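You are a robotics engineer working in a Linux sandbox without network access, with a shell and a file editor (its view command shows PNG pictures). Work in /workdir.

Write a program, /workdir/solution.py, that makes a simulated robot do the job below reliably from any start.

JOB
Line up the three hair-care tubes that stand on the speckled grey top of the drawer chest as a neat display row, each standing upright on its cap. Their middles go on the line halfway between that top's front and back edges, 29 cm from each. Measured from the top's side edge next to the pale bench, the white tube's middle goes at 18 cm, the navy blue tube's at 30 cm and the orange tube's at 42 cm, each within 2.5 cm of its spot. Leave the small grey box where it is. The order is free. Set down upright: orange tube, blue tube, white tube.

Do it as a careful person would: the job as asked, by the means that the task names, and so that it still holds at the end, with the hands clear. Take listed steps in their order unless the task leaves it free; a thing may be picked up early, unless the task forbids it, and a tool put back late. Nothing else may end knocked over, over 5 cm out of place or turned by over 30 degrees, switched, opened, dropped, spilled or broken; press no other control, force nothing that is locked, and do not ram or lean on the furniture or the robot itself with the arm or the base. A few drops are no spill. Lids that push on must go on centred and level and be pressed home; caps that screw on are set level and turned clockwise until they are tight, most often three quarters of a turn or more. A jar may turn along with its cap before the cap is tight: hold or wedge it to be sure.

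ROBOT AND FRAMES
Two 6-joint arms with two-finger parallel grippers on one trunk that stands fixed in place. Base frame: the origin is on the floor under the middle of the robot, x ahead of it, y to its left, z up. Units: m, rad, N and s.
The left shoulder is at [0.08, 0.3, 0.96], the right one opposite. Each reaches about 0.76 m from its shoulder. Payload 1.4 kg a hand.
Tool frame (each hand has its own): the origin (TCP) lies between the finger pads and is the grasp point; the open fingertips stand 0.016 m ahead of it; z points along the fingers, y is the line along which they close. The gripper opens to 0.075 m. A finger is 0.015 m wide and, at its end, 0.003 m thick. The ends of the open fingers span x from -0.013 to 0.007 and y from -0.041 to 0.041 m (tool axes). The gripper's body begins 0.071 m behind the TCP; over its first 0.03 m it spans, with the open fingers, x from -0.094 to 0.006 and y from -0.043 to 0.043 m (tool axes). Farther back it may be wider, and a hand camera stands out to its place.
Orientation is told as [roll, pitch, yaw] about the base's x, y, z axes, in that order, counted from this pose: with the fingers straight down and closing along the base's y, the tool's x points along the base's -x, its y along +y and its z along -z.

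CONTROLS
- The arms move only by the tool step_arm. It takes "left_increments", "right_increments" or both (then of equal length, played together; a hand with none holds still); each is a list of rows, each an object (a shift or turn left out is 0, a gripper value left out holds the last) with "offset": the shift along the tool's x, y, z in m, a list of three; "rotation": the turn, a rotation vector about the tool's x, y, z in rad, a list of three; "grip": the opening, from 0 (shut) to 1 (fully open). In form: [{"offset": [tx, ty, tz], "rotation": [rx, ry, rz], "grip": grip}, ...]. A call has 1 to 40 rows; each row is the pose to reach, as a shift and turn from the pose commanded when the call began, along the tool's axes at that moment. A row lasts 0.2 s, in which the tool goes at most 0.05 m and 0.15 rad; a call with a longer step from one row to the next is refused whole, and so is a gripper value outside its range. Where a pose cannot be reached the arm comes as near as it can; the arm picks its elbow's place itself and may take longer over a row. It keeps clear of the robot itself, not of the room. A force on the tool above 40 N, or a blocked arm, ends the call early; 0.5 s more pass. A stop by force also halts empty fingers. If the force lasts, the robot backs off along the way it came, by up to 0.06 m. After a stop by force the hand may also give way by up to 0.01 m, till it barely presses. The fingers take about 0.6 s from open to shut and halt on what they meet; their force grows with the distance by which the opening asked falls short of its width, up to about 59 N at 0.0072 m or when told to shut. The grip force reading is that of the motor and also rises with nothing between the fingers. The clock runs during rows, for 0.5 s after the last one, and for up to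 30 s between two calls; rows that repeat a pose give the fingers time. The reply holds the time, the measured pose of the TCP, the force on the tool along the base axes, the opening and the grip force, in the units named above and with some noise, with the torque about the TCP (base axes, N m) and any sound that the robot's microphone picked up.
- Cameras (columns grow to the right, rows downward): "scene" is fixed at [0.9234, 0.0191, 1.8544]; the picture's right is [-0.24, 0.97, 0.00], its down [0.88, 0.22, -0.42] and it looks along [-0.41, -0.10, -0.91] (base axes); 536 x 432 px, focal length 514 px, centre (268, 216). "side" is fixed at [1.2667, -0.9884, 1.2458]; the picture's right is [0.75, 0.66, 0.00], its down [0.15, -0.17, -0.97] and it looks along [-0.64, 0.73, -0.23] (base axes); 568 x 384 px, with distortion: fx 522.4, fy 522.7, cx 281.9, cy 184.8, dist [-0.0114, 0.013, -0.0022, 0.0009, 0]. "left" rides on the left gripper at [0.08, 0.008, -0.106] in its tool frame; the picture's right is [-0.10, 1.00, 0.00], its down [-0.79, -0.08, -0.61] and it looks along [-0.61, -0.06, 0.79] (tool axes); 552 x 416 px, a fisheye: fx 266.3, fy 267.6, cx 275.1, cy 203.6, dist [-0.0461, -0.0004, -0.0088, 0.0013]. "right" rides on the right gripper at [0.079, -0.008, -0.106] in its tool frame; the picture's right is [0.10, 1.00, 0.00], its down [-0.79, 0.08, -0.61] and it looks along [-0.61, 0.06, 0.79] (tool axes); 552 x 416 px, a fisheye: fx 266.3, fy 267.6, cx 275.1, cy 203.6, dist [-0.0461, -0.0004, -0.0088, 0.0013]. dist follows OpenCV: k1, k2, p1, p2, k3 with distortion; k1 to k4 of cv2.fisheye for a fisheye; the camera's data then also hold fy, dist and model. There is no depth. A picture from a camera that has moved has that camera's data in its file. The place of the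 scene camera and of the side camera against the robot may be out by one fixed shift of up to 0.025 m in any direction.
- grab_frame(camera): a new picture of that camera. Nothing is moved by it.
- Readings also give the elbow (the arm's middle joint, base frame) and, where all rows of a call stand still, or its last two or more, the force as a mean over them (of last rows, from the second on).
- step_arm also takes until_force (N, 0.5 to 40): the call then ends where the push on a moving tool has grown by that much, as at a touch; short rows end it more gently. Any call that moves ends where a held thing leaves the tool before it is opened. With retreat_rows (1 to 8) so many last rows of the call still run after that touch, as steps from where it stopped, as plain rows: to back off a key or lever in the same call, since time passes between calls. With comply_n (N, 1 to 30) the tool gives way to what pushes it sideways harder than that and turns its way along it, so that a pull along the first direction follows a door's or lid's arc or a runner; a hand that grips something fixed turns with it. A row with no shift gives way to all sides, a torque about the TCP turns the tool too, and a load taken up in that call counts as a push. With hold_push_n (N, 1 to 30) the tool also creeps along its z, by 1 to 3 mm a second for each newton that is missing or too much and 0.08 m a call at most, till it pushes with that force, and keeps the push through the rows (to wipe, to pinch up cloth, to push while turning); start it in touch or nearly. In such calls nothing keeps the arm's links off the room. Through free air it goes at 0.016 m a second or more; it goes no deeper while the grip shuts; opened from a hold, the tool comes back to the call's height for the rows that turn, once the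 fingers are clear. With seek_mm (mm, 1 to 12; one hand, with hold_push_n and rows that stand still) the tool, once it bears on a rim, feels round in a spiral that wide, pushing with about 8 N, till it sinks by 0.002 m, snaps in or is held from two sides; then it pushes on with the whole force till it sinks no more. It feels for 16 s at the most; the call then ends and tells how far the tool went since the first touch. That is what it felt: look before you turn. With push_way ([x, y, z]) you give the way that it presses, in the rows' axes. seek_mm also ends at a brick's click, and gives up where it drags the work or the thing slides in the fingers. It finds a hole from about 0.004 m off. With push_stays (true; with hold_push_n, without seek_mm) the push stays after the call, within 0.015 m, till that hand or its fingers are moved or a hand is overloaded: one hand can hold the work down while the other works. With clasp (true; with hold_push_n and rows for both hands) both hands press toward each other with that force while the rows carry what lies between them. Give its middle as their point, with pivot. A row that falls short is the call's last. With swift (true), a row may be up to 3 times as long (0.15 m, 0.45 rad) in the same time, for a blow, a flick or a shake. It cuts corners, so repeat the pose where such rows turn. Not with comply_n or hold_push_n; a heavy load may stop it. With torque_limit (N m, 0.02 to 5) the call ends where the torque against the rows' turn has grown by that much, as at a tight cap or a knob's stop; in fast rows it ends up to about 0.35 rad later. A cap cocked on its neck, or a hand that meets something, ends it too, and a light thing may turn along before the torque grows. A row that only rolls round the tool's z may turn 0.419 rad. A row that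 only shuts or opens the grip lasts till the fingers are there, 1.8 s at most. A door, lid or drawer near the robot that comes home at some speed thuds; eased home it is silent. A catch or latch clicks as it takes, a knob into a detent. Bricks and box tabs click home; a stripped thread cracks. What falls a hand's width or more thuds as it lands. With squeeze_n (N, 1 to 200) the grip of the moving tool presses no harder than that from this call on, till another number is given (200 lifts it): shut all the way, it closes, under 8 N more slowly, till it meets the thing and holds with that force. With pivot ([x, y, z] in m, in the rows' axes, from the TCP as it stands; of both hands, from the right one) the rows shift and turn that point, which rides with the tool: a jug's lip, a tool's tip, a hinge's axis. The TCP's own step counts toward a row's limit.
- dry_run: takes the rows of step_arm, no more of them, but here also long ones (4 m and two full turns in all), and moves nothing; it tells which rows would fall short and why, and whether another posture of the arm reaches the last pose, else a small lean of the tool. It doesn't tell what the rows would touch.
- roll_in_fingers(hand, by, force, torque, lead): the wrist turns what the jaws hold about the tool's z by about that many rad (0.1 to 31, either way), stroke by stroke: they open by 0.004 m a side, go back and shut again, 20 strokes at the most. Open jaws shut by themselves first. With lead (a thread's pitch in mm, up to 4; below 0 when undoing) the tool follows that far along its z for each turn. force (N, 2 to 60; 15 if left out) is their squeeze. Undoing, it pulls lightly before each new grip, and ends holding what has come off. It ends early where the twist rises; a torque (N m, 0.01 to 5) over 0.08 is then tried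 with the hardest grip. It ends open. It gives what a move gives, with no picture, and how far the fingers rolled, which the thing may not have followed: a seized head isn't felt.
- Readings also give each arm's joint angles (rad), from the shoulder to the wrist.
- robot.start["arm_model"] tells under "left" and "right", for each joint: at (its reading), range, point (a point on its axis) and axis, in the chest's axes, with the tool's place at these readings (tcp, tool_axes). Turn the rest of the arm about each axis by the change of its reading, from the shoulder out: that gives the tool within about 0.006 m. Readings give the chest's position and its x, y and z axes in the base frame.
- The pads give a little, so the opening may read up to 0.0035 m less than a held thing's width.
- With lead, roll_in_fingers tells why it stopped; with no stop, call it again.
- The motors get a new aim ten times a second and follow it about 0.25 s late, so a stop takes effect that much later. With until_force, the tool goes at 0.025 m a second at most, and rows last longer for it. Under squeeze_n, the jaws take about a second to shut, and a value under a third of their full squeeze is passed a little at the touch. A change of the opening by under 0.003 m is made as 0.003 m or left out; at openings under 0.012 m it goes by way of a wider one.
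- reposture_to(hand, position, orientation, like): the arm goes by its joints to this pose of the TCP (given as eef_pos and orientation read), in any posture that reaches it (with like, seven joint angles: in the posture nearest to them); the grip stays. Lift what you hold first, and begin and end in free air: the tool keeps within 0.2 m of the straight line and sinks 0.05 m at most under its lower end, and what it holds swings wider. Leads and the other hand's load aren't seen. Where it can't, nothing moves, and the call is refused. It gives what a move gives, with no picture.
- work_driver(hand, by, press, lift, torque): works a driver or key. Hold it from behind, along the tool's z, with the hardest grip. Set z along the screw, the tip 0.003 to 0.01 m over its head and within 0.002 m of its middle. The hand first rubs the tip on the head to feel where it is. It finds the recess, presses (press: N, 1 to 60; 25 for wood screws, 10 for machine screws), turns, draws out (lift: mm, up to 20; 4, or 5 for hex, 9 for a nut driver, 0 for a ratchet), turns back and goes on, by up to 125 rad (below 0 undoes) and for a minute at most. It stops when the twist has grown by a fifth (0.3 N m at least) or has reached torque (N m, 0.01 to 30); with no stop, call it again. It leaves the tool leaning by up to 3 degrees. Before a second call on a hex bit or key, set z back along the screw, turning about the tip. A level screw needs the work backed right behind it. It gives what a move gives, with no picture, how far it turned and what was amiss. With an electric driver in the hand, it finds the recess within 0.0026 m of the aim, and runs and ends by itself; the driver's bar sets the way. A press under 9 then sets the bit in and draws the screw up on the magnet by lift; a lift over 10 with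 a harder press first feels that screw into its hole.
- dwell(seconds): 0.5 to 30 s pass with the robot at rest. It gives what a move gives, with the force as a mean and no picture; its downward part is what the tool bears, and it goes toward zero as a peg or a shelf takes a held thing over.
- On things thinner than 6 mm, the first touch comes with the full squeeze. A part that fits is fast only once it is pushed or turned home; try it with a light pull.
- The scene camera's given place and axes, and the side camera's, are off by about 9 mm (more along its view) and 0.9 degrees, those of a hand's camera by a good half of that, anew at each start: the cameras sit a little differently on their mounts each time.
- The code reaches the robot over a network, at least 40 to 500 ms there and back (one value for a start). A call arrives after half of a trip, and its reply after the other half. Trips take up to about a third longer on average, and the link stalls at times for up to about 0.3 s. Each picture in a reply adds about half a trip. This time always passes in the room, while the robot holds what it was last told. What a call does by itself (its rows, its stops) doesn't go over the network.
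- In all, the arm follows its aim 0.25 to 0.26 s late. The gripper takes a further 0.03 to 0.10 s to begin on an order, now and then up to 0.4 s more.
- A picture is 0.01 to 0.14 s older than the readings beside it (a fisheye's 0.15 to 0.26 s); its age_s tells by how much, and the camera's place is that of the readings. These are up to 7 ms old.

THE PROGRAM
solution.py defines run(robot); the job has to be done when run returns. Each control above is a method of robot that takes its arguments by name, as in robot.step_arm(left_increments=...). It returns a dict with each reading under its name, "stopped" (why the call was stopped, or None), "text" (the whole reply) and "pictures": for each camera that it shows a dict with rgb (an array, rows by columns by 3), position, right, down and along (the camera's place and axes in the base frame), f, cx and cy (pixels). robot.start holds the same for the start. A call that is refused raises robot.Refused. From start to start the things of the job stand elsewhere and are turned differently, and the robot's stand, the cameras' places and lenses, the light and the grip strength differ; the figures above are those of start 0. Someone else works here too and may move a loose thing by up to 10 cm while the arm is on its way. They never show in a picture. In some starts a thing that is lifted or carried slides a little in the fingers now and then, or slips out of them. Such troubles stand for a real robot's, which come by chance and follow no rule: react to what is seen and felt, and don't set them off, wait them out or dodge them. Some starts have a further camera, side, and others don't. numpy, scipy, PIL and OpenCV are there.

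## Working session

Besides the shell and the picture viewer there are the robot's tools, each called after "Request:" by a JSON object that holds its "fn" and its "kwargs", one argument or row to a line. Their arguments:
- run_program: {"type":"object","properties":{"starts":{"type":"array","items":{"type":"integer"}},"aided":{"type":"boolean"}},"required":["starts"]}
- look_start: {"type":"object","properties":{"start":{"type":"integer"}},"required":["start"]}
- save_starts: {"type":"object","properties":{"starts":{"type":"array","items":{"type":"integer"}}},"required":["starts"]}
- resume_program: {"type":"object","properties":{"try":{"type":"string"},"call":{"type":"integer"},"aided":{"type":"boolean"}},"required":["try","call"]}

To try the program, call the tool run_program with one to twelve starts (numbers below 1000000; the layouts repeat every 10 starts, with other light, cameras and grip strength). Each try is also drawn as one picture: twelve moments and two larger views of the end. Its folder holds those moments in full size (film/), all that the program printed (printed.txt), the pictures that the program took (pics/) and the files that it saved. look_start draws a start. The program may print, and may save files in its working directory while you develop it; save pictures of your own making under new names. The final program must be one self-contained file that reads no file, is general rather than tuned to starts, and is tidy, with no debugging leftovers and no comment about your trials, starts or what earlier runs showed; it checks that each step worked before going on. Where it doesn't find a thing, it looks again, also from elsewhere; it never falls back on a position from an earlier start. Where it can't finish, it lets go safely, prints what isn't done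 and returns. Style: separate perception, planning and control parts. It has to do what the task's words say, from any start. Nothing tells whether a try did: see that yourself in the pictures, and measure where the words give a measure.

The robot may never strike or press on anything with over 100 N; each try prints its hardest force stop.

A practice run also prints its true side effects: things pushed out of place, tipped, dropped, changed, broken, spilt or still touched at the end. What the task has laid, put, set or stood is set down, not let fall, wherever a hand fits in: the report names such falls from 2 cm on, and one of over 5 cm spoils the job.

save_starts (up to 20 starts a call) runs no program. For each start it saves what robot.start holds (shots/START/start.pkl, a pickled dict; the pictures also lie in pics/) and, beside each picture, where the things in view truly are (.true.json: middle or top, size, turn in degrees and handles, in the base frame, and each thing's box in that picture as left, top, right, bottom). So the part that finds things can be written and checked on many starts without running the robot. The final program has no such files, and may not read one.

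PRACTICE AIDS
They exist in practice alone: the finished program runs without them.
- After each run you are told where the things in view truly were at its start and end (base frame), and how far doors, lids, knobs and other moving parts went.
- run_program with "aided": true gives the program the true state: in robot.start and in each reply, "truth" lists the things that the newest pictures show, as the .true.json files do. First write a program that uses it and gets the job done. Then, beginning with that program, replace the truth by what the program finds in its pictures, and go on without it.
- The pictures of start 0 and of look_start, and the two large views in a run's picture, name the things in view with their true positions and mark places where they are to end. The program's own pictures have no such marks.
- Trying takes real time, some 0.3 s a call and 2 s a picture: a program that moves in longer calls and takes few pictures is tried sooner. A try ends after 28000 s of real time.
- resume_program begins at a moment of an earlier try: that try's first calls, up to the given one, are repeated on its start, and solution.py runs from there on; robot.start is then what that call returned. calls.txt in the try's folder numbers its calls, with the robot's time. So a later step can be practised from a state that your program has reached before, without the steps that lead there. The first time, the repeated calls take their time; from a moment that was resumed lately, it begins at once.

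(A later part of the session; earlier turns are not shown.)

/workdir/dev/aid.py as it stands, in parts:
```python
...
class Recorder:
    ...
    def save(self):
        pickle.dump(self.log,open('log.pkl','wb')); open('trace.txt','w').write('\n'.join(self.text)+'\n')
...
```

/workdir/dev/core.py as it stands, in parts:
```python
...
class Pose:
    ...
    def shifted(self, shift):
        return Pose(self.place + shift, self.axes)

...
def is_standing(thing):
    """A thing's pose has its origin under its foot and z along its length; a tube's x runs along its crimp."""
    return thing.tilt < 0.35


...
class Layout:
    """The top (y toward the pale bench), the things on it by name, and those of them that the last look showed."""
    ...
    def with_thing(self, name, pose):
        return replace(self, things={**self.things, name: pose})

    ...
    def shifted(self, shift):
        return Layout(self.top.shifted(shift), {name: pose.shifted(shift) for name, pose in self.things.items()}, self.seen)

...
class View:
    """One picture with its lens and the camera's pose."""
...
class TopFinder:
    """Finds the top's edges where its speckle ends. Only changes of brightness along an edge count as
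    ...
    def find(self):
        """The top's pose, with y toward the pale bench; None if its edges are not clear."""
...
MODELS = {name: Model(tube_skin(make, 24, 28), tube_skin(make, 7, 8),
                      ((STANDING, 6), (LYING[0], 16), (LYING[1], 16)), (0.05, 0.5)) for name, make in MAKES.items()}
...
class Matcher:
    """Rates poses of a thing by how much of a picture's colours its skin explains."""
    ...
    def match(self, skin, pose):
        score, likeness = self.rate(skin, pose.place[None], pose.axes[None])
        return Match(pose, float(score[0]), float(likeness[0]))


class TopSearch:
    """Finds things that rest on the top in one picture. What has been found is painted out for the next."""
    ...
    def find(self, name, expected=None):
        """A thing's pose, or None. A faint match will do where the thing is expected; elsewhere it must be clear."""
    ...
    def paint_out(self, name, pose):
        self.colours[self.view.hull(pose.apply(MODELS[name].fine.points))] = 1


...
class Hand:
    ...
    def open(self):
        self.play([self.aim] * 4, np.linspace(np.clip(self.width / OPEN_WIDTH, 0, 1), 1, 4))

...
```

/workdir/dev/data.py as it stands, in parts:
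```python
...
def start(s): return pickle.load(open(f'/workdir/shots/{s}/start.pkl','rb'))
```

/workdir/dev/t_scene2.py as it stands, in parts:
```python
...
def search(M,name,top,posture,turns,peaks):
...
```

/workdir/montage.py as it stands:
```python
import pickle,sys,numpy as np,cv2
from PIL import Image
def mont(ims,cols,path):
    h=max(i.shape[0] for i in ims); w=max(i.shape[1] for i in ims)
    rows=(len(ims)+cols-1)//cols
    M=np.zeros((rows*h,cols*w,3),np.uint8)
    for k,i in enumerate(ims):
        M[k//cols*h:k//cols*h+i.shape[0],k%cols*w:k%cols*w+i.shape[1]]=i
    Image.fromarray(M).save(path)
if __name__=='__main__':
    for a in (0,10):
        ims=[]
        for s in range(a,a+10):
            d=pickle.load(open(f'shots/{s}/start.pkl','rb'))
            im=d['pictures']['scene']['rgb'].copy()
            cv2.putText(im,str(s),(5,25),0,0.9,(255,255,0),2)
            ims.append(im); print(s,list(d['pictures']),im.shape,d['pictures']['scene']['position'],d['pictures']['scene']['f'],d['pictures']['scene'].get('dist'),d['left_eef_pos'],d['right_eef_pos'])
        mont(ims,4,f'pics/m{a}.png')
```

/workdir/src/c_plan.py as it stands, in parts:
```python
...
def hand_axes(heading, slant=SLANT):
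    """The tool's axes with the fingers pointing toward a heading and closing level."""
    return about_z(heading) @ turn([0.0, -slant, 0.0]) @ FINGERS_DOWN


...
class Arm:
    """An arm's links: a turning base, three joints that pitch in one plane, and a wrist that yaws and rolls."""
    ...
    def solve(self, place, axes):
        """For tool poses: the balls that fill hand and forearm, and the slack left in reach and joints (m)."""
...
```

Request:
{"fn": "run_program", "kwargs": {
  "starts": [40,41,42,43,44,45,46,47,48,49]
}}

```text
start 40: the program ran to its end; ended at 156 s after 113 calls; force stops 0; side effects: none; picture: runs/022_start40/film.png
truly, at the start (base frame, m): orange conditioner tube middle [0.5, -0.018, 0.969], turned 110.0 degrees; supply chest worktop top [0.62, 0.02, 0.87], turned 90.0 degrees; navy hair mask tube middle [0.52, 0.112, 0.974], turned 60.0 degrees; white scalp cream tube middle [0.51, -0.158, 0.959], turned 130.0 degrees; scalp cream flip lid middle [0.51, -0.158, 0.873], turned to -0.0 degrees (shut 0.0, open 150.0); hair mask flip lid middle [0.52, 0.112, 0.873], turned to -0.0 degrees (shut 0.0, open 150.0); conditioner flip lid middle [0.5, -0.018, 0.873], turned to -0.0 degrees (shut 0.0, open 150.0)
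truly, at the end (base frame, m): orange conditioner tube middle [0.619, -0.095, 0.969], turned 87.0 degrees; supply chest worktop top [0.62, 0.02, 0.87], turned 90.0 degrees; navy hair mask tube middle [0.617, 0.021, 0.974], turned 47.0 degrees; white scalp cream tube middle [0.615, 0.146, 0.959], turned 149.0 degrees
truly, parts that move: scalp cream flip lid turns from 0 (shut) to 150 (open) degrees: -0 at the start, -0 to -0 on the way, -0 at the end; hair mask flip lid turns from 0 (shut) to 150 (open) degrees: -0 at the start, -0 to -0 on the way, -0 at the end; conditioner flip lid turns from 0 (shut) to 150 (open) degrees: -0 at the start, -0 to -0 on the way, -0 at the end; top supply chest drawer slides from 0 (shut) to 445 (open) mm: 0 at the start, 0 to 0 on the way, 0 at the end; second supply chest drawer slides from 0 (shut) to 445 (open) mm: 0 at the start, 0 to 0 on the way, 0 at the end
Done: the orange tube stands 5 mm from its spot.
Done: the navy tube stands 2 mm from its spot.
Done: the white tube stands 8 mm from its spot.

start 41: the program ran to its end; ended at 192 s after 114 calls; force stops 0; side effects: none; picture: runs/022_start41/film.png
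truly, at the start (base frame, m): orange conditioner tube middle [0.5, -0.094, 0.969], turned 110.0 degrees; supply chest worktop top [0.62, -0.03, 0.87], turned 90.0 degrees; navy hair mask tube middle [0.52, 0.036, 0.974], turned 60.0 degrees; white scalp cream tube middle [0.51, -0.234, 0.959], turned 130.0 degrees; scalp cream flip lid middle [0.51, -0.234, 0.873], turned to -0.0 degrees (shut 0.0, open 150.0); conditioner flip lid middle [0.5, -0.094, 0.873], turned to -0.0 degrees (shut 0.0, open 150.0); hair mask flip lid middle [0.52, 0.036, 0.873], turned to -0.0 degrees (shut 0.0, open 150.0)
truly, at the end (base frame, m): orange conditioner tube middle [0.617, -0.152, 0.969], turned 79.0 degrees; supply chest worktop top [0.62, -0.03, 0.87], turned 90.0 degrees; navy hair mask tube middle [0.623, -0.039, 0.974], turned 60.0 degrees; white scalp cream tube middle [0.631, 0.086, 0.959], turned 146.0 degrees; conditioner flip lid middle [0.618, -0.152, 0.873], turned to -0.0 degrees (shut 0.0, open 150.0)
truly, parts that move: scalp cream flip lid turns from 0 (shut) to 150 (open) degrees: -0 at the start, -0 to -0 on the way, -0 at the end; conditioner flip lid turns from 0 (shut) to 150 (open) degrees: -0 at the start, -0 to -0 on the way, -0 at the end; hair mask flip lid turns from 0 (shut) to 150 (open) degrees: -0 at the start, -0 to -0 on the way, -0 at the end; top supply chest drawer slides from 0 (shut) to 445 (open) mm: 0 at the start, 0 to 0 on the way, 0 at the end; second supply chest drawer slides from 0 (shut) to 445 (open) mm: 0 at the start, 0 to 0 on the way, 0 at the end
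Done: the orange tube stands 7 mm from its spot.
Done: the navy tube stands 5 mm from its spot.
Done: the white tube stands 8 mm from its spot.

start 42: the program ran to its end; ended at 203 s after 151 calls; force stops 0; side effects: none; picture: runs/022_start42/film.png
truly, at the start (base frame, m): orange conditioner tube middle [0.55, 0.134, 0.969], turned 110.0 degrees; supply chest worktop top [0.67, 0.02, 0.87], turned 90.0 degrees; navy hair mask tube middle [0.57, 0.264, 0.974], turned 60.0 degrees; white scalp cream tube middle [0.56, -0.006, 0.959], turned 130.0 degrees; hair mask flip lid middle [0.57, 0.264, 0.873], turned to -0.0 degrees (shut 0.0, open 150.0); conditioner flip lid middle [0.55, 0.134, 0.873], turned to -0.0 degrees (shut 0.0, open 150.0); scalp cream flip lid middle [0.56, -0.006, 0.873], turned to -0.0 degrees (shut 0.0, open 150.0)
truly, at the end (base frame, m): orange conditioner tube middle [0.669, -0.102, 0.969], turned 101.0 degrees; supply chest worktop top [0.67, 0.02, 0.87], turned 90.0 degrees; navy hair mask tube middle [0.684, 0.02, 0.974], turned 59.0 degrees; white scalp cream tube middle [0.672, 0.144, 0.959], turned 171.0 degrees
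truly, parts that move: hair mask flip lid turns from 0 (shut) to 150 (open) degrees: -0 at the start, -0 to -0 on the way, -0 at the end; conditioner flip lid turns from 0 (shut) to 150 (open) degrees: -0 at the start, -0 to -0 on the way, -0 at the end; scalp cream flip lid turns from 0 (shut) to 150 (open) degrees: -0 at the start, -0 to -0 on the way, -0 at the end; top supply chest drawer slides from 0 (shut) to 445 (open) mm: 0 at the start, 0 to 0 on the way, 0 at the end; second supply chest drawer slides from 0 (shut) to 445 (open) mm: 0 at the start, 0 to 0 on the way, 0 at the end
Done: the orange tube stands 3 mm from its spot.
Done: the navy tube stands 10 mm from its spot.
Done: the white tube stands 2 mm from its spot.

start 43: the program ran to its end; ended at 208 s after 116 calls; force stops 0; side effects: none; picture: runs/022_start43/film.png
truly, at the start (base frame, m): orange conditioner tube middle [0.431, -0.03, 0.969], turned 110.0 degrees; supply chest worktop top [0.62, -0.03, 0.87], turned 90.0 degrees; navy hair mask tube middle [0.451, 0.1, 0.974], turned 60.0 degrees; white scalp cream tube middle [0.441, -0.17, 0.959], turned 130.0 degrees; scalp cream flip lid middle [0.441, -0.17, 0.873], turned to -0.0 degrees (shut 0.0, open 150.0); hair mask flip lid middle [0.451, 0.1, 0.873], turned to -0.0 degrees (shut 0.0, open 150.0); conditioner flip lid middle [0.431, -0.03, 0.873], turned to -0.0 degrees (shut 0.0, open 150.0)
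truly, at the end (base frame, m): orange conditioner tube middle [0.612, -0.155, 0.969], turned 93.0 degrees; supply chest worktop top [0.62, -0.03, 0.87], turned 90.0 degrees; navy hair mask tube middle [0.619, -0.028, 0.974], turned 60.0 degrees; white scalp cream tube middle [0.607, 0.094, 0.959], turned 109.0 degrees; conditioner flip lid middle [0.613, -0.155, 0.873], turned to -0.0 degrees (shut 0.0, open 150.0); scalp cream flip lid middle [0.607, 0.095, 0.873], turned to -0.0 degrees (shut 0.0, open 150.0)
truly, parts that move: scalp cream flip lid turns from 0 (shut) to 150 (open) degrees: -0 at the start, -0 to -0 on the way, -0 at the end; hair mask flip lid turns from 0 (shut) to 150 (open) degrees: -0 at the start, -0 to -0 on the way, -0 at the end; conditioner flip lid turns from 0 (shut) to 150 (open) degrees: -0 at the start, -0 to -0 on the way, -0 at the end; top supply chest drawer slides from 0 (shut) to 445 (open) mm: 0 at the start, 0 to 0 on the way, 0 at the end; second supply chest drawer slides from 0 (shut) to 445 (open) mm: 0 at the start, 0 to 0 on the way, 0 at the end
Setback: the white tube is not where it was.
Done: the orange tube stands 7 mm from its spot.
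Done: the navy tube stands 1 mm from its spot.
Done: the white tube stands 12 mm from its spot.

start 44: the program ran to its end; ended at 158 s after 107 calls; force stops 0; side effects: none; picture: runs/022_start44/film.png
truly, at the start (base frame, m): orange conditioner tube middle [0.5, -0.038, 0.969], turned 110.0 degrees; supply chest worktop top [0.62, 0.02, 0.87], turned 90.0 degrees; navy hair mask tube middle [0.52, 0.092, 0.974], turned 60.0 degrees; white scalp cream tube middle [0.51, -0.178, 0.959], turned 130.0 degrees; scalp cream flip lid middle [0.51, -0.178, 0.873], turned to -0.0 degrees (shut 0.0, open 150.0); hair mask flip lid middle [0.52, 0.092, 0.873], turned to -0.0 degrees (shut 0.0, open 150.0); conditioner flip lid middle [0.5, -0.038, 0.873], turned to -0.0 degrees (shut 0.0, open 150.0)
truly, at the end (base frame, m): orange conditioner tube middle [0.615, -0.107, 0.969], turned 96.0 degrees; supply chest worktop top [0.62, 0.02, 0.87], turned 90.0 degrees; navy hair mask tube middle [0.623, 0.02, 0.974], turned 59.0 degrees; white scalp cream tube middle [0.617, 0.138, 0.959], turned 124.0 degrees; scalp cream flip lid middle [0.618, 0.138, 0.873], turned to -0.0 degrees (shut 0.0, open 150.0)
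truly, parts that move: scalp cream flip lid turns from 0 (shut) to 150 (open) degrees: -0 at the start, -0 to -0 on the way, -0 at the end; hair mask flip lid turns from 0 (shut) to 150 (open) degrees: -0 at the start, -0 to -0 on the way, -0 at the end; conditioner flip lid turns from 0 (shut) to 150 (open) degrees: -0 at the start, -0 to -0 on the way, -0 at the end; top supply chest drawer slides from 0 (shut) to 445 (open) mm: 0 at the start, 0 to 0 on the way, 0 at the end; second supply chest drawer slides from 0 (shut) to 445 (open) mm: 0 at the start, 0 to 0 on the way, 0 at the end
Done: the orange tube stands 7 mm from its spot.
Done: the navy tube stands 2 mm from its spot.
Done: the white tube stands 3 mm from its spot.

start 45: the program ran to its end; ended at 169 s after 114 calls; force stops 0; side effects: none; picture: runs/022_start45/film.png
truly, at the start (base frame, m): orange conditioner tube middle [0.432, 0.02, 0.969], turned 110.0 degrees; supply chest worktop top [0.62, 0.02, 0.87], turned 90.0 degrees; navy hair mask tube middle [0.452, 0.15, 0.974], turned 60.0 degrees; white scalp cream tube middle [0.442, -0.12, 0.959], turned 130.0 degrees; hair mask flip lid middle [0.452, 0.15, 0.873], turned to -0.0 degrees (shut 0.0, open 150.0); scalp cream flip lid middle [0.442, -0.12, 0.873], turned to -0.0 degrees (shut 0.0, open 150.0); conditioner flip lid middle [0.432, 0.02, 0.873], turned to -0.0 degrees (shut 0.0, open 150.0)
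truly, at the end (base frame, m): orange conditioner tube middle [0.62, -0.097, 0.969], turned 92.0 degrees; supply chest worktop top [0.62, 0.02, 0.87], turned 90.0 degrees; navy hair mask tube middle [0.623, 0.023, 0.974], turned 49.0 degrees; white scalp cream tube middle [0.622, 0.145, 0.959], turned 148.0 degrees
truly, parts that move: hair mask flip lid turns from 0 (shut) to 150 (open) degrees: -0 at the start, -0 to -0 on the way, -0 at the end; scalp cream flip lid turns from 0 (shut) to 150 (open) degrees: -0 at the start, -0 to -0 on the way, -0 at the end; conditioner flip lid turns from 0 (shut) to 150 (open) degrees: -0 at the start, -0 to -0 on the way, -0 at the end; top supply chest drawer slides from 0 (shut) to 445 (open) mm: 0 at the start, 0 to 0 on the way, 0 at the end; second supply chest drawer slides from 0 (shut) to 445 (open) mm: 0 at the start, 0 to 0 on the way, 0 at the end
Done: the orange tube stands 4 mm from its spot.
Done: the navy tube stands 5 mm from its spot.
Done: the white tube stands 6 mm from its spot.

start 46: the program ran to its end; ended at 184 s after 120 calls; force stops 0; side effects: none; picture: runs/022_start46/film.png
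truly, at the start (base frame, m): orange conditioner tube middle [0.455, -0.03, 0.969], turned 110.0 degrees; supply chest worktop top [0.67, -0.03, 0.87], turned 90.0 degrees; navy hair mask tube middle [0.475, 0.1, 0.974], turned 60.0 degrees; white scalp cream tube middle [0.465, -0.17, 0.959], turned 130.0 degrees; scalp cream flip lid middle [0.465, -0.17, 0.873], turned to -0.0 degrees (shut 0.0, open 150.0); hair mask flip lid middle [0.475, 0.1, 0.873], turned to -0.0 degrees (shut 0.0, open 150.0); conditioner flip lid middle [0.455, -0.03, 0.873], turned to -0.0 degrees (shut 0.0, open 150.0)
truly, at the end (base frame, m): orange conditioner tube middle [0.669, -0.149, 0.969], turned 136.0 degrees; supply chest worktop top [0.67, -0.03, 0.87], turned 90.0 degrees; navy hair mask tube middle [0.672, -0.034, 0.974], turned 23.0 degrees; white scalp cream tube middle [0.664, 0.083, 0.959], turned 122.0 degrees
truly, parts that move: scalp cream flip lid turns from 0 (shut) to 150 (open) degrees: -0 at the start, -0 to -0 on the way, -0 at the end; hair mask flip lid turns from 0 (shut) to 150 (open) degrees: -0 at the start, -0 to -0 on the way, -0 at the end; conditioner flip lid turns from 0 (shut) to 150 (open) degrees: -0 at the start, -0 to -0 on the way, -0 at the end; top supply chest drawer slides from 0 (shut) to 445 (open) mm: 0 at the start, 0 to 0 on the way, 0 at the end; second supply chest drawer slides from 0 (shut) to 445 (open) mm: 0 at the start, 0 to 0 on the way, 0 at the end
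Done: the orange tube stands 5 mm from its spot.
Done: the navy tube stands 1 mm from its spot.
Done: the white tube stands 8 mm from its spot.

start 47: the program ran to its end; ended at 291 s after 149 calls; force stops 0; side effects: none; picture: runs/022_start47/film.png
truly, at the start (base frame, m): orange conditioner tube middle [0.5, 0.13, 0.969], turned 110.0 degrees; supply chest worktop top [0.62, 0.02, 0.87], turned 90.0 degrees; navy hair mask tube middle [0.52, 0.26, 0.974], turned 60.0 degrees; white scalp cream tube middle [0.51, -0.01, 0.959], turned 130.0 degrees; hair mask flip lid middle [0.52, 0.26, 0.873], turned to -0.0 degrees (shut 0.0, open 150.0); conditioner flip lid middle [0.5, 0.13, 0.873], turned to -0.0 degrees (shut 0.0, open 150.0); scalp cream flip lid middle [0.51, -0.01, 0.873], turned to -0.0 degrees (shut 0.0, open 150.0)
truly, at the end (base frame, m): orange conditioner tube middle [0.622, -0.102, 0.969], turned 117.0 degrees; supply chest worktop top [0.62, 0.02, 0.87], turned 90.0 degrees; navy hair mask tube middle [0.626, 0.017, 0.974], turned 58.0 degrees; white scalp cream tube middle [0.62, 0.141, 0.959], turned 171.0 degrees
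truly, parts that move: hair mask flip lid turns from 0 (shut) to 150 (open) degrees: -0 at the start, -0 to -0 on the way, -0 at the end; conditioner flip lid turns from 0 (shut) to 150 (open) degrees: -0 at the start, -0 to -0 on the way, -0 at the end; scalp cream flip lid turns from 0 (shut) to 150 (open) degrees: -0 at the start, -0 to -0 on the way, -0 at the end; top supply chest drawer slides from 0 (shut) to 445 (open) mm: 0 at the start, 0 to 0 on the way, 0 at the end; second supply chest drawer slides from 0 (shut) to 445 (open) mm: 0 at the start, 0 to 0 on the way, 0 at the end
Done: the orange tube stands 4 mm from its spot.
Done: the navy tube stands 6 mm from its spot.
Done: the white tube stands 1 mm from its spot.

start 48: the program ran to its end; ended at 141 s after 109 calls; force stops 0; side effects: none; picture: runs/022_start48/film.png
truly, at the start (base frame, m): orange conditioner tube middle [0.5, -0.087, 0.969], turned 110.0 degrees; supply chest worktop top [0.62, 0.02, 0.87], turned 90.0 degrees; navy hair mask tube middle [0.52, 0.043, 0.974], turned 60.0 degrees; white scalp cream tube middle [0.51, -0.227, 0.959], turned 130.0 degrees; scalp cream flip lid middle [0.51, -0.227, 0.873], turned to -0.0 degrees (shut 0.0, open 150.0); hair mask flip lid middle [0.52, 0.043, 0.873], turned to -0.0 degrees (shut 0.0, open 150.0); conditioner flip lid middle [0.5, -0.087, 0.873], turned to -0.0 degrees (shut 0.0, open 150.0); top supply chest drawer middle [0.686, 0.02, 0.744], slid to 0.0 (shut 0.0, open 0.445)
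truly, at the end (base frame, m): orange conditioner tube middle [0.619, -0.094, 0.969], turned 103.0 degrees; supply chest worktop top [0.62, 0.02, 0.87], turned 90.0 degrees; navy hair mask tube middle [0.624, 0.015, 0.974], turned 60.0 degrees; white scalp cream tube middle [0.626, 0.146, 0.959], turned 154.0 degrees
truly, parts that move: scalp cream flip lid turns from 0 (shut) to 150 (open) degrees: -0 at the start, -0 to -0 on the way, -0 at the end; hair mask flip lid turns from 0 (shut) to 150 (open) degrees: -0 at the start, -0 to -0 on the way, -0 at the end; conditioner flip lid turns from 0 (shut) to 150 (open) degrees: -0 at the start, -0 to -0 on the way, -0 at the end; top supply chest drawer slides from 0 (shut) to 445 (open) mm: 0 at the start, 0 to 0 on the way, 0 at the end; second supply chest drawer slides from 0 (shut) to 445 (open) mm: 0 at the start, 0 to 0 on the way, 0 at the end
Done: the orange tube stands 4 mm from its spot.
Done: the navy tube stands 7 mm from its spot.
Done: the white tube stands 9 mm from its spot.

start 49: the program ran to its end; ended at 155 s after 107 calls; force stops 0; side effects: none; picture: runs/022_start49/film.png
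truly, at the start (base frame, m): orange conditioner tube middle [0.55, 0.012, 0.969], turned 110.0 degrees; supply chest worktop top [0.67, 0.07, 0.87], turned 90.0 degrees; navy hair mask tube middle [0.57, 0.142, 0.974], turned 60.0 degrees; white scalp cream tube middle [0.56, -0.128, 0.959], turned 130.0 degrees; scalp cream flip lid middle [0.56, -0.128, 0.873], turned to -0.0 degrees (shut 0.0, open 150.0); hair mask flip lid middle [0.57, 0.142, 0.873], turned to -0.0 degrees (shut 0.0, open 150.0); conditioner flip lid middle [0.55, 0.012, 0.873], turned to -0.0 degrees (shut 0.0, open 150.0)
truly, at the end (base frame, m): orange conditioner tube middle [0.67, -0.057, 0.969], turned 95.0 degrees; supply chest worktop top [0.67, 0.07, 0.87], turned 90.0 degrees; navy hair mask tube middle [0.672, 0.073, 0.974], turned 60.0 degrees; white scalp cream tube middle [0.679, 0.187, 0.959], turned 150.0 degrees
truly, parts that move: scalp cream flip lid turns from 0 (shut) to 150 (open) degrees: -0 at the start, -0 to -0 on the way, -0 at the end; hair mask flip lid turns from 0 (shut) to 150 (open) degrees: -0 at the start, -0 to -0 on the way, -0 at the end; conditioner flip lid turns from 0 (shut) to 150 (open) degrees: -0 at the start, -0 to -0 on the way, -0 at the end; top supply chest drawer slides from 0 (shut) to 445 (open) mm: 0 at the start, 0 to 0 on the way, 0 at the end; second supply chest drawer slides from 0 (shut) to 445 (open) mm: 0 at the start, 0 to 0 on the way, 0 at the end
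Done: the orange tube stands 6 mm from its spot.
Done: the navy tube stands 1 mm from its spot.
Done: the white tube stands 9 mm from its spot.
```

```bash
cd /workdir && cp solution.py dev/final_v1.py && ls runs/022_start43 runs/022_start43/pics | head -90 && cut -c1-150 runs/022_start43/calls.txt | head -130 | awk '{print substr($0,1,70)}' | paste - - | head -70
```

```text
runs/022_start43:
calls.txt
film
film.png
pics
printed.txt
solution.py

runs/022_start43/pics:
000_left.json
000_left.png
000_right.json
000_right.png
000_scene.json
000_scene.png
000_side.json
000_side.png
009_scene.json
009_scene.png
010_scene.json
010_scene.png
013_scene.json
013_scene.png
015_scene.json
015_scene.png
016_left.json
016_left.png
018_left.json
018_left.png
023_left.json
023_left.png
027_left.json
027_left.png
030_scene.json
030_scene.png
031_left.json
031_left.png
033_scene.json
033_scene.png
035_scene.json
035_scene.png
037_scene.json
037_scene.png
040_left.json
040_left.png
052_scene.json
052_scene.png
055_scene.json
055_scene.png
056_scene.json
056_scene.png
058_scene.json
058_scene.png
060_scene.json
060_scene.png
061_left.json
061_left.png
063_left.json
063_left.png
068_left.json
068_left.png
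072_left.json
072_left.png
075_scene.json
075_scene.png
077_scene.json
077_scene.png
079_scene.json
079_scene.png
081_scene.json
081_scene.png
083_left.json
083_left.png
092_scene.json
092_scene.png
095_scene.json
095_scene.png
097_scene.json
097_scene.png
098_left.json
098_left.png
100_left.json
100_left.png
105_left.json
105_left.png
109_left.json
109_left.png
112_scene.json
112_scene.png
114_scene.json
1 1.8 s step_arm	2 4.5 s step_arm
3 6.5 s step_arm	4 9.3 s step_arm
5 10.5 s step_arm	6 11.7 s step_arm
7 12.2 s grab_frame	8 14.9 s grab_frame
9 21.4 s step_arm	10 21.9 s grab_frame
11 25.3 s step_arm	12 25.8 s grab_frame
13 26.9 s grab_frame	14 30.7 s step_arm
15 31.1 s grab_frame	16 33.2 s step_arm
17 34.3 s step_arm	18 35.9 s step_arm
19 36.3 s grab_frame	20 38.4 s step_arm
21 40.8 s step_arm	22 41.2 s grab_frame
23 43.8 s step_arm	24 44.3 s grab_frame
25 45.3 s grab_frame	26 48.3 s step_arm
27 48.7 s grab_frame	28 51.4 s step_arm
29 51.9 s grab_frame	30 54.6 s step_arm
31 55.0 s grab_frame	32 61.7 s step_arm
33 62.2 s grab_frame	34 64.4 s step_arm
35 65.5 s step_arm	36 66.8 s step_arm
37 67.9 s step_arm	38 69.5 s step_arm
39 71.2 s step_arm	40 73.0 s step_arm
41 75.5 s step_arm	42 77.7 s step_arm
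43 78.1 s grab_frame	44 85.6 s step_arm
45 86.0 s grab_frame	46 87.5 s grab_frame
47 90.2 s step_arm	48 90.7 s grab_frame
49 94.1 s step_arm	50 94.6 s grab_frame
51 95.7 s grab_frame	52 99.4 s step_arm
53 99.8 s grab_frame	54 102.0 s step_arm
55 103.2 s step_arm	56 104.9 s step_arm
57 105.4 s grab_frame	58 107.6 s step_arm
59 109.7 s step_arm	60 110.2 s grab_frame
61 112.8 s step_arm	62 113.3 s grab_frame
63 115.8 s step_arm	64 116.3 s grab_frame
65 118.8 s step_arm	66 119.3 s grab_frame
67 121.9 s step_arm	68 122.3 s grab_frame
69 124.8 s step_arm	70 125.3 s grab_frame
71 127.2 s step_arm	72 128.8 s step_arm
73 130.6 s step_arm	74 133.2 s step_arm
75 135.8 s step_arm	76 137.7 s step_arm
77 138.2 s grab_frame	78 145.7 s step_arm
79 146.1 s grab_frame	80 149.5 s step_arm
81 150.0 s grab_frame	82 151.1 s grab_frame
83 154.6 s step_arm	84 155.1 s grab_frame
85 157.4 s step_arm	86 158.5 s step_arm
87 160.1 s step_arm	88 160.6 s grab_frame
89 162.5 s step_arm	90 163.7 s step_arm
91 166.9 s step_arm	92 167.3 s grab_frame
93 169.8 s step_arm	94 170.3 s grab_frame
95 173.0 s step_arm	96 173.4 s grab_frame
97 176.1 s step_arm	98 176.6 s grab_frame
99 179.3 s step_arm	100 179.8 s grab_frame
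101 182.5 s step_arm	102 183.0 s grab_frame
103 185.5 s step_arm	104 185.9 s grab_frame
105 189.0 s step_arm	106 189.4 s grab_frame
107 191.5 s step_arm	108 192.7 s step_arm
109 194.2 s step_arm	110 195.8 s step_arm
111 198.7 s step_arm	112 201.2 s step_arm
113 203.2 s step_arm	114 203.7 s grab_frame
115 206.9 s step_arm	116 207.3 s grab_frame
```

View /workdir/runs/022_start43/film.png

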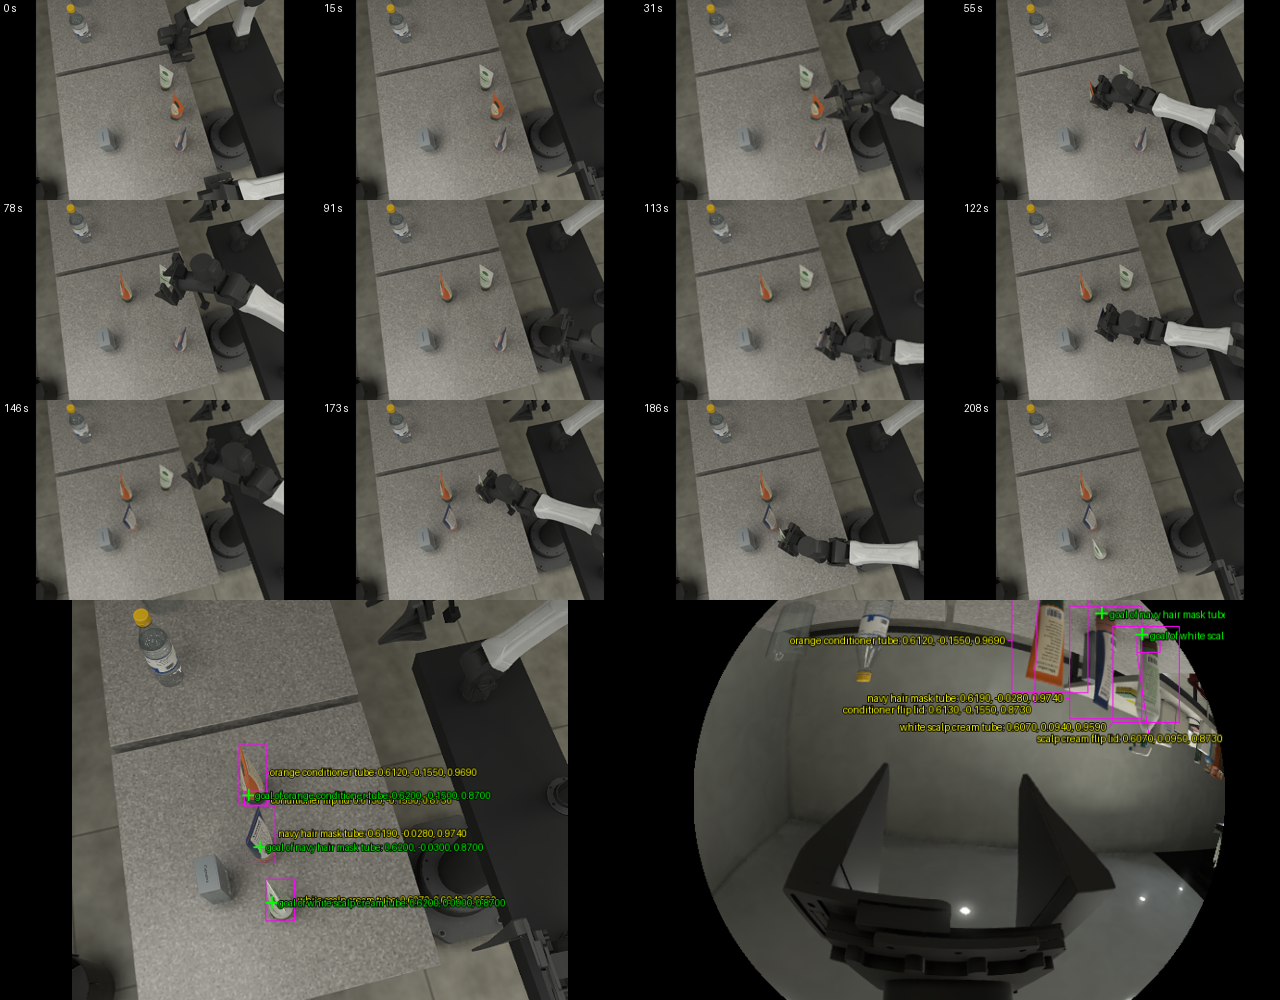

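```bash
cd /workdir/dev && cat > replay_scene.py <<'E'
from data import *
import json
d=sys.argv[1]; files=sorted(f for f in glob.glob(d+'/pics/*_scene.png') if '/000_' not in f)
def pic(f):
    j=json.load(open(f[:-4]+'.json')); return dict(j,rgb=np.array(Image.open(f))[...,:3])
v=S.View(pic(files[0])); top=S.TopFinder(v).find(); shift=(S.TOP_HEIGHT-top.place[2])*S.UP; L=S.Layout(top.shifted(shift),{})
for f in files[1:int(sys.argv[2])]:
    v=S.View(pic(f)); v.pose=v.pose.shifted(shift); search=S.TopSearch(v,L.top); o=f[-13:-10]
    for n in S.MODELS:
        p=search.find(n,L.things.get(n))
        if p:
            m=S.Matcher(v,search.colours,S.MODELS[n].style).match(S.MODELS[n].fine,p)
            o+=f" {n[0]}{np.round((p.place-L.top.place)[:2]*1e3).astype(int)}{'' if S.is_standing(p) else 'L'} q{m.likeness:.2f}"; search.paint_out(n,p); L=L.with_thing(n,p)
        else: o+=f' {n[0]} -'
    print(o)
E
python replay_scene.py ../runs/022_start43 14; python - <<'E'
import sys; sys.path.insert(0,'/workdir')
from PIL import Image
fs=['037','052','055','056']
ims=[Image.open(f'/workdir/runs/022_start43/pics/{f}_scene.png').crop((180,80,420,300)).resize((480,440)) for f in fs]
W=Image.new('RGB',(1920,440))
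for i,m in enumerate(ims): W.paste(m,(480*i,0))
W.save('/tmp/m.png')
E
```

```text
010 o[-188    2] q0.87 n[-169  129] q0.83 w[-180 -140] q0.90 g[105  46] q0.97
013 o[-188    2] q0.86 n[-169  130] q0.83 w[-180 -140] q0.90 g[105  46] q0.97
015 o[-188    2] q0.86 n[-169  130] q0.83 w[-180 -140] q0.89 g[105  46] q0.97
030 o[-188   -2] q0.81 n[-169  130] q0.83 w[-180 -141] q0.90 g[105  46] q0.97
033 o[-135  -24] q0.75 n[-169  129] q0.83 w[-179 -141] q0.84 g[105  46] q0.97
035 o[-76 -78] q0.70 n[-169  130] q0.83 w[-179 -141] q0.82 g[105  45] q0.97
037 o - n[-169  129] q0.83 w - g[105  46] q0.97
052 o[  -7 -124] q0.89 n[-169  130] q0.83 w[344 184]L q0.68 g[105  45] q0.97
055 o[  -7 -124] q0.89 n[-168  130] q0.83 w[-180 -140] q0.91 g[105  46] q0.97
056 o[  -7 -124] q0.89 n[-168  130] q0.83 w[-180 -141] q0.90 g[105  46] q0.97
058 o[  -7 -124] q0.89 n[-169  130] q0.83 w[-180 -141] q0.90 g[105  46] q0.97
060 o[  -7 -124] q0.89 n[-169  129] q0.84 w[-180 -140] q0.90 g[105  46] q0.97
075 o[  -7 -124] q0.89 n[-173  127] q0.66 w[-180 -140] q0.90 g[105  45] q0.97
```

View /tmp/m.png

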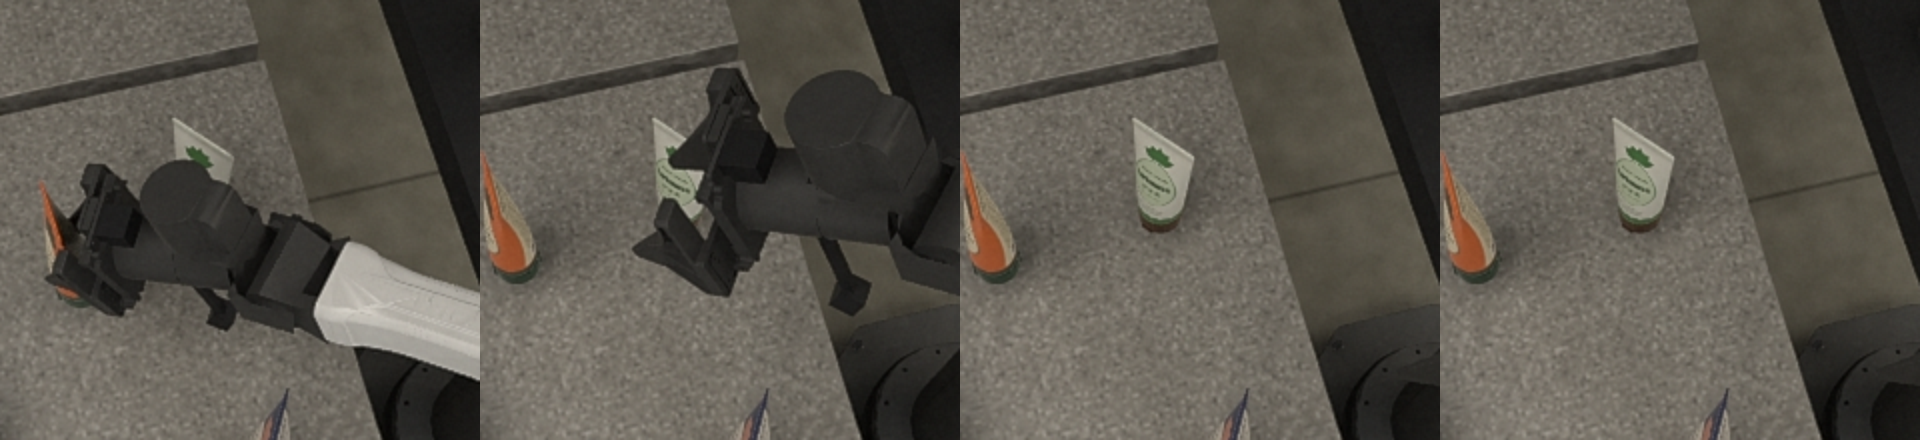

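```bash
cd /workdir && rm -rf dev/src_v1 && cp -r src dev/src_v1 && cat dev/t_raise.py | head -60; cd dev; python - <<'E'
from data import *
st=start(0); a=S.Arm(st,'left'); print(a.base,a.shoulder,a.lengths,a.wrist,np.degrees(a.ranges).round())
# reach by slant and relative heading at grip height and at a stand-off above it
for z in (.024,.085,.105):
  print('z',z)
  for sl in (-27,-21,-10,0,15,30,45):
    o=[]
    for rel in (0,20,40,60,75,90,105):
        r=np.arange(.2,.75,.005); p=a.base+np.c_[r,0*r,0*r+.87+z]; ax=np.tile(S.hand_axes(np.radians(rel),np.radians(sl)),(len(r),1,1))
        s=a.solve(p,ax)[1]; ok=r[s>.012]; o.append(f'{ok.min():.2f}-{ok.max():.2f}' if len(ok) else '    -    ')
    print(f'{sl:4d}',' '.join(o))
E
```

```text
from data import *
st=start(3); A=S.Arm(st,'left'); R=np.arange(.28,.56,.02)
def slack(P): return float(A.solve(P.place,P.axes)[1])
fs=76
for rel in 0,45,60,75,90,105:
  for r in .32,.38,.44:
        h=np.radians(rel); ly=S.about_z(h)@S.turn([0,np.pi/2+.12,0]); along=.095
        foot=A.base+[r,0,.899]-along*S.direction(h)
        g=S.Pose(along*S.UP,S.hand_axes(0,np.radians(fs)))
        tl=[S.Pose(foot,ly).toward(S.Pose(foot*[1,1,0]+[0,0,.87],S.about_z(h)),t).shifted(.015*S.UP*(t>0))@g for t in np.linspace(0,1,7)]
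        so=tl[0].shifted(-.06*tl[0].axes[:,2]); out=tl[-1].shifted(.015*S.UP-.08*S.direction(h))
        print(rel,r,np.round([slack(p)*1e3 for p in [so]+tl+[out]]))
[0.06 0.3  0.  ] [0.02 0.96] [0.264 0.252 0.074] [-0.044 -0.    -0.166] [[ -88.  118.]
 [ -12.  161.]
 [ -74.  102.]
 [ -88.   88.]
 [-118.  118.]]
z 0.024
 -27 0.20-0.28 0.20-0.29 0.20-0.32 0.20-0.38 0.20-0.43 0.20-0.48 0.20-0.52
 -21 0.20-0.32 0.20-0.33 0.20-0.36 0.20-0.40 0.20-0.44 0.20-0.49 0.20-0.52
 -10 0.20-0.39 0.20-0.40 0.20-0.42 0.20-0.44 0.20-0.47 0.20-0.49 0.20-0.51
   0 0.20-0.45 0.20-0.45 0.20-0.46 0.20-0.47 0.20-0.48 0.20-0.49 0.20-0.50
  15 0.20-0.51 0.20-0.51 0.20-0.51 0.20-0.50 0.20-0.50 0.20-0.49 0.20-0.48
  30 0.20-0.58 0.20-0.57 0.20-0.56 0.20-0.53 0.20-0.51 0.20-0.49 0.31-0.44
  45 0.20-0.64 0.20-0.64 0.20-0.61 0.20-0.56 0.20-0.52 0.26-0.46     -    
z 0.085
 -27     -         -     0.20-0.20 0.20-0.29 0.20-0.36 0.20-0.44 0.20-0.50
 -21 0.20-0.22 0.20-0.23 0.20-0.27 0.20-0.33 0.20-0.38 0.20-0.44 0.20-0.50
 -10 0.20-0.33 0.20-0.33 0.20-0.35 0.20-0.38 0.20-0.41 0.20-0.45 0.20-0.48
   0 0.20-0.41 0.20-0.41 0.20-0.41 0.20-0.43 0.20-0.44 0.20-0.45 0.20-0.46
  15 0.20-0.48 0.20-0.48 0.20-0.48 0.20-0.47 0.20-0.46 0.20-0.44 0.20-0.42
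  30 0.20-0.55 0.20-0.55 0.20-0.53 0.20-0.51 0.20-0.48 0.20-0.43 0.31-0.34
  45 0.20-0.62 0.20-0.61 0.20-0.59 0.20-0.54 0.20-0.50 0.26-0.38     -    
z 0.105
 -27     -         -         -         -     0.20-0.32 0.20-0.41 0.20-0.49
 -21     -         -         -     0.20-0.28 0.20-0.35 0.20-0.42 0.20-0.48
 -10 0.20-0.29 0.20-0.29 0.20-0.32 0.20-0.35 0.20-0.39 0.20-0.42 0.20-0.46
   0 0.20-0.38 0.20-0.38 0.20-0.39 0.20-0.40 0.20-0.41 0.20-0.42 0.20-0.43
  15 0.20-0.47 0.20-0.47 0.20-0.47 0.20-0.46 0.20-0.44 0.20-0.42 0.20-0.39
  30 0.20-0.54 0.20-0.54 0.20-0.52 0.20-0.49 0.20-0.47 0.20-0.40     -    
  45 0.20-0.61 0.20-0.61 0.20-0.58 0.20-0.53 0.20-0.48     -         -    
```

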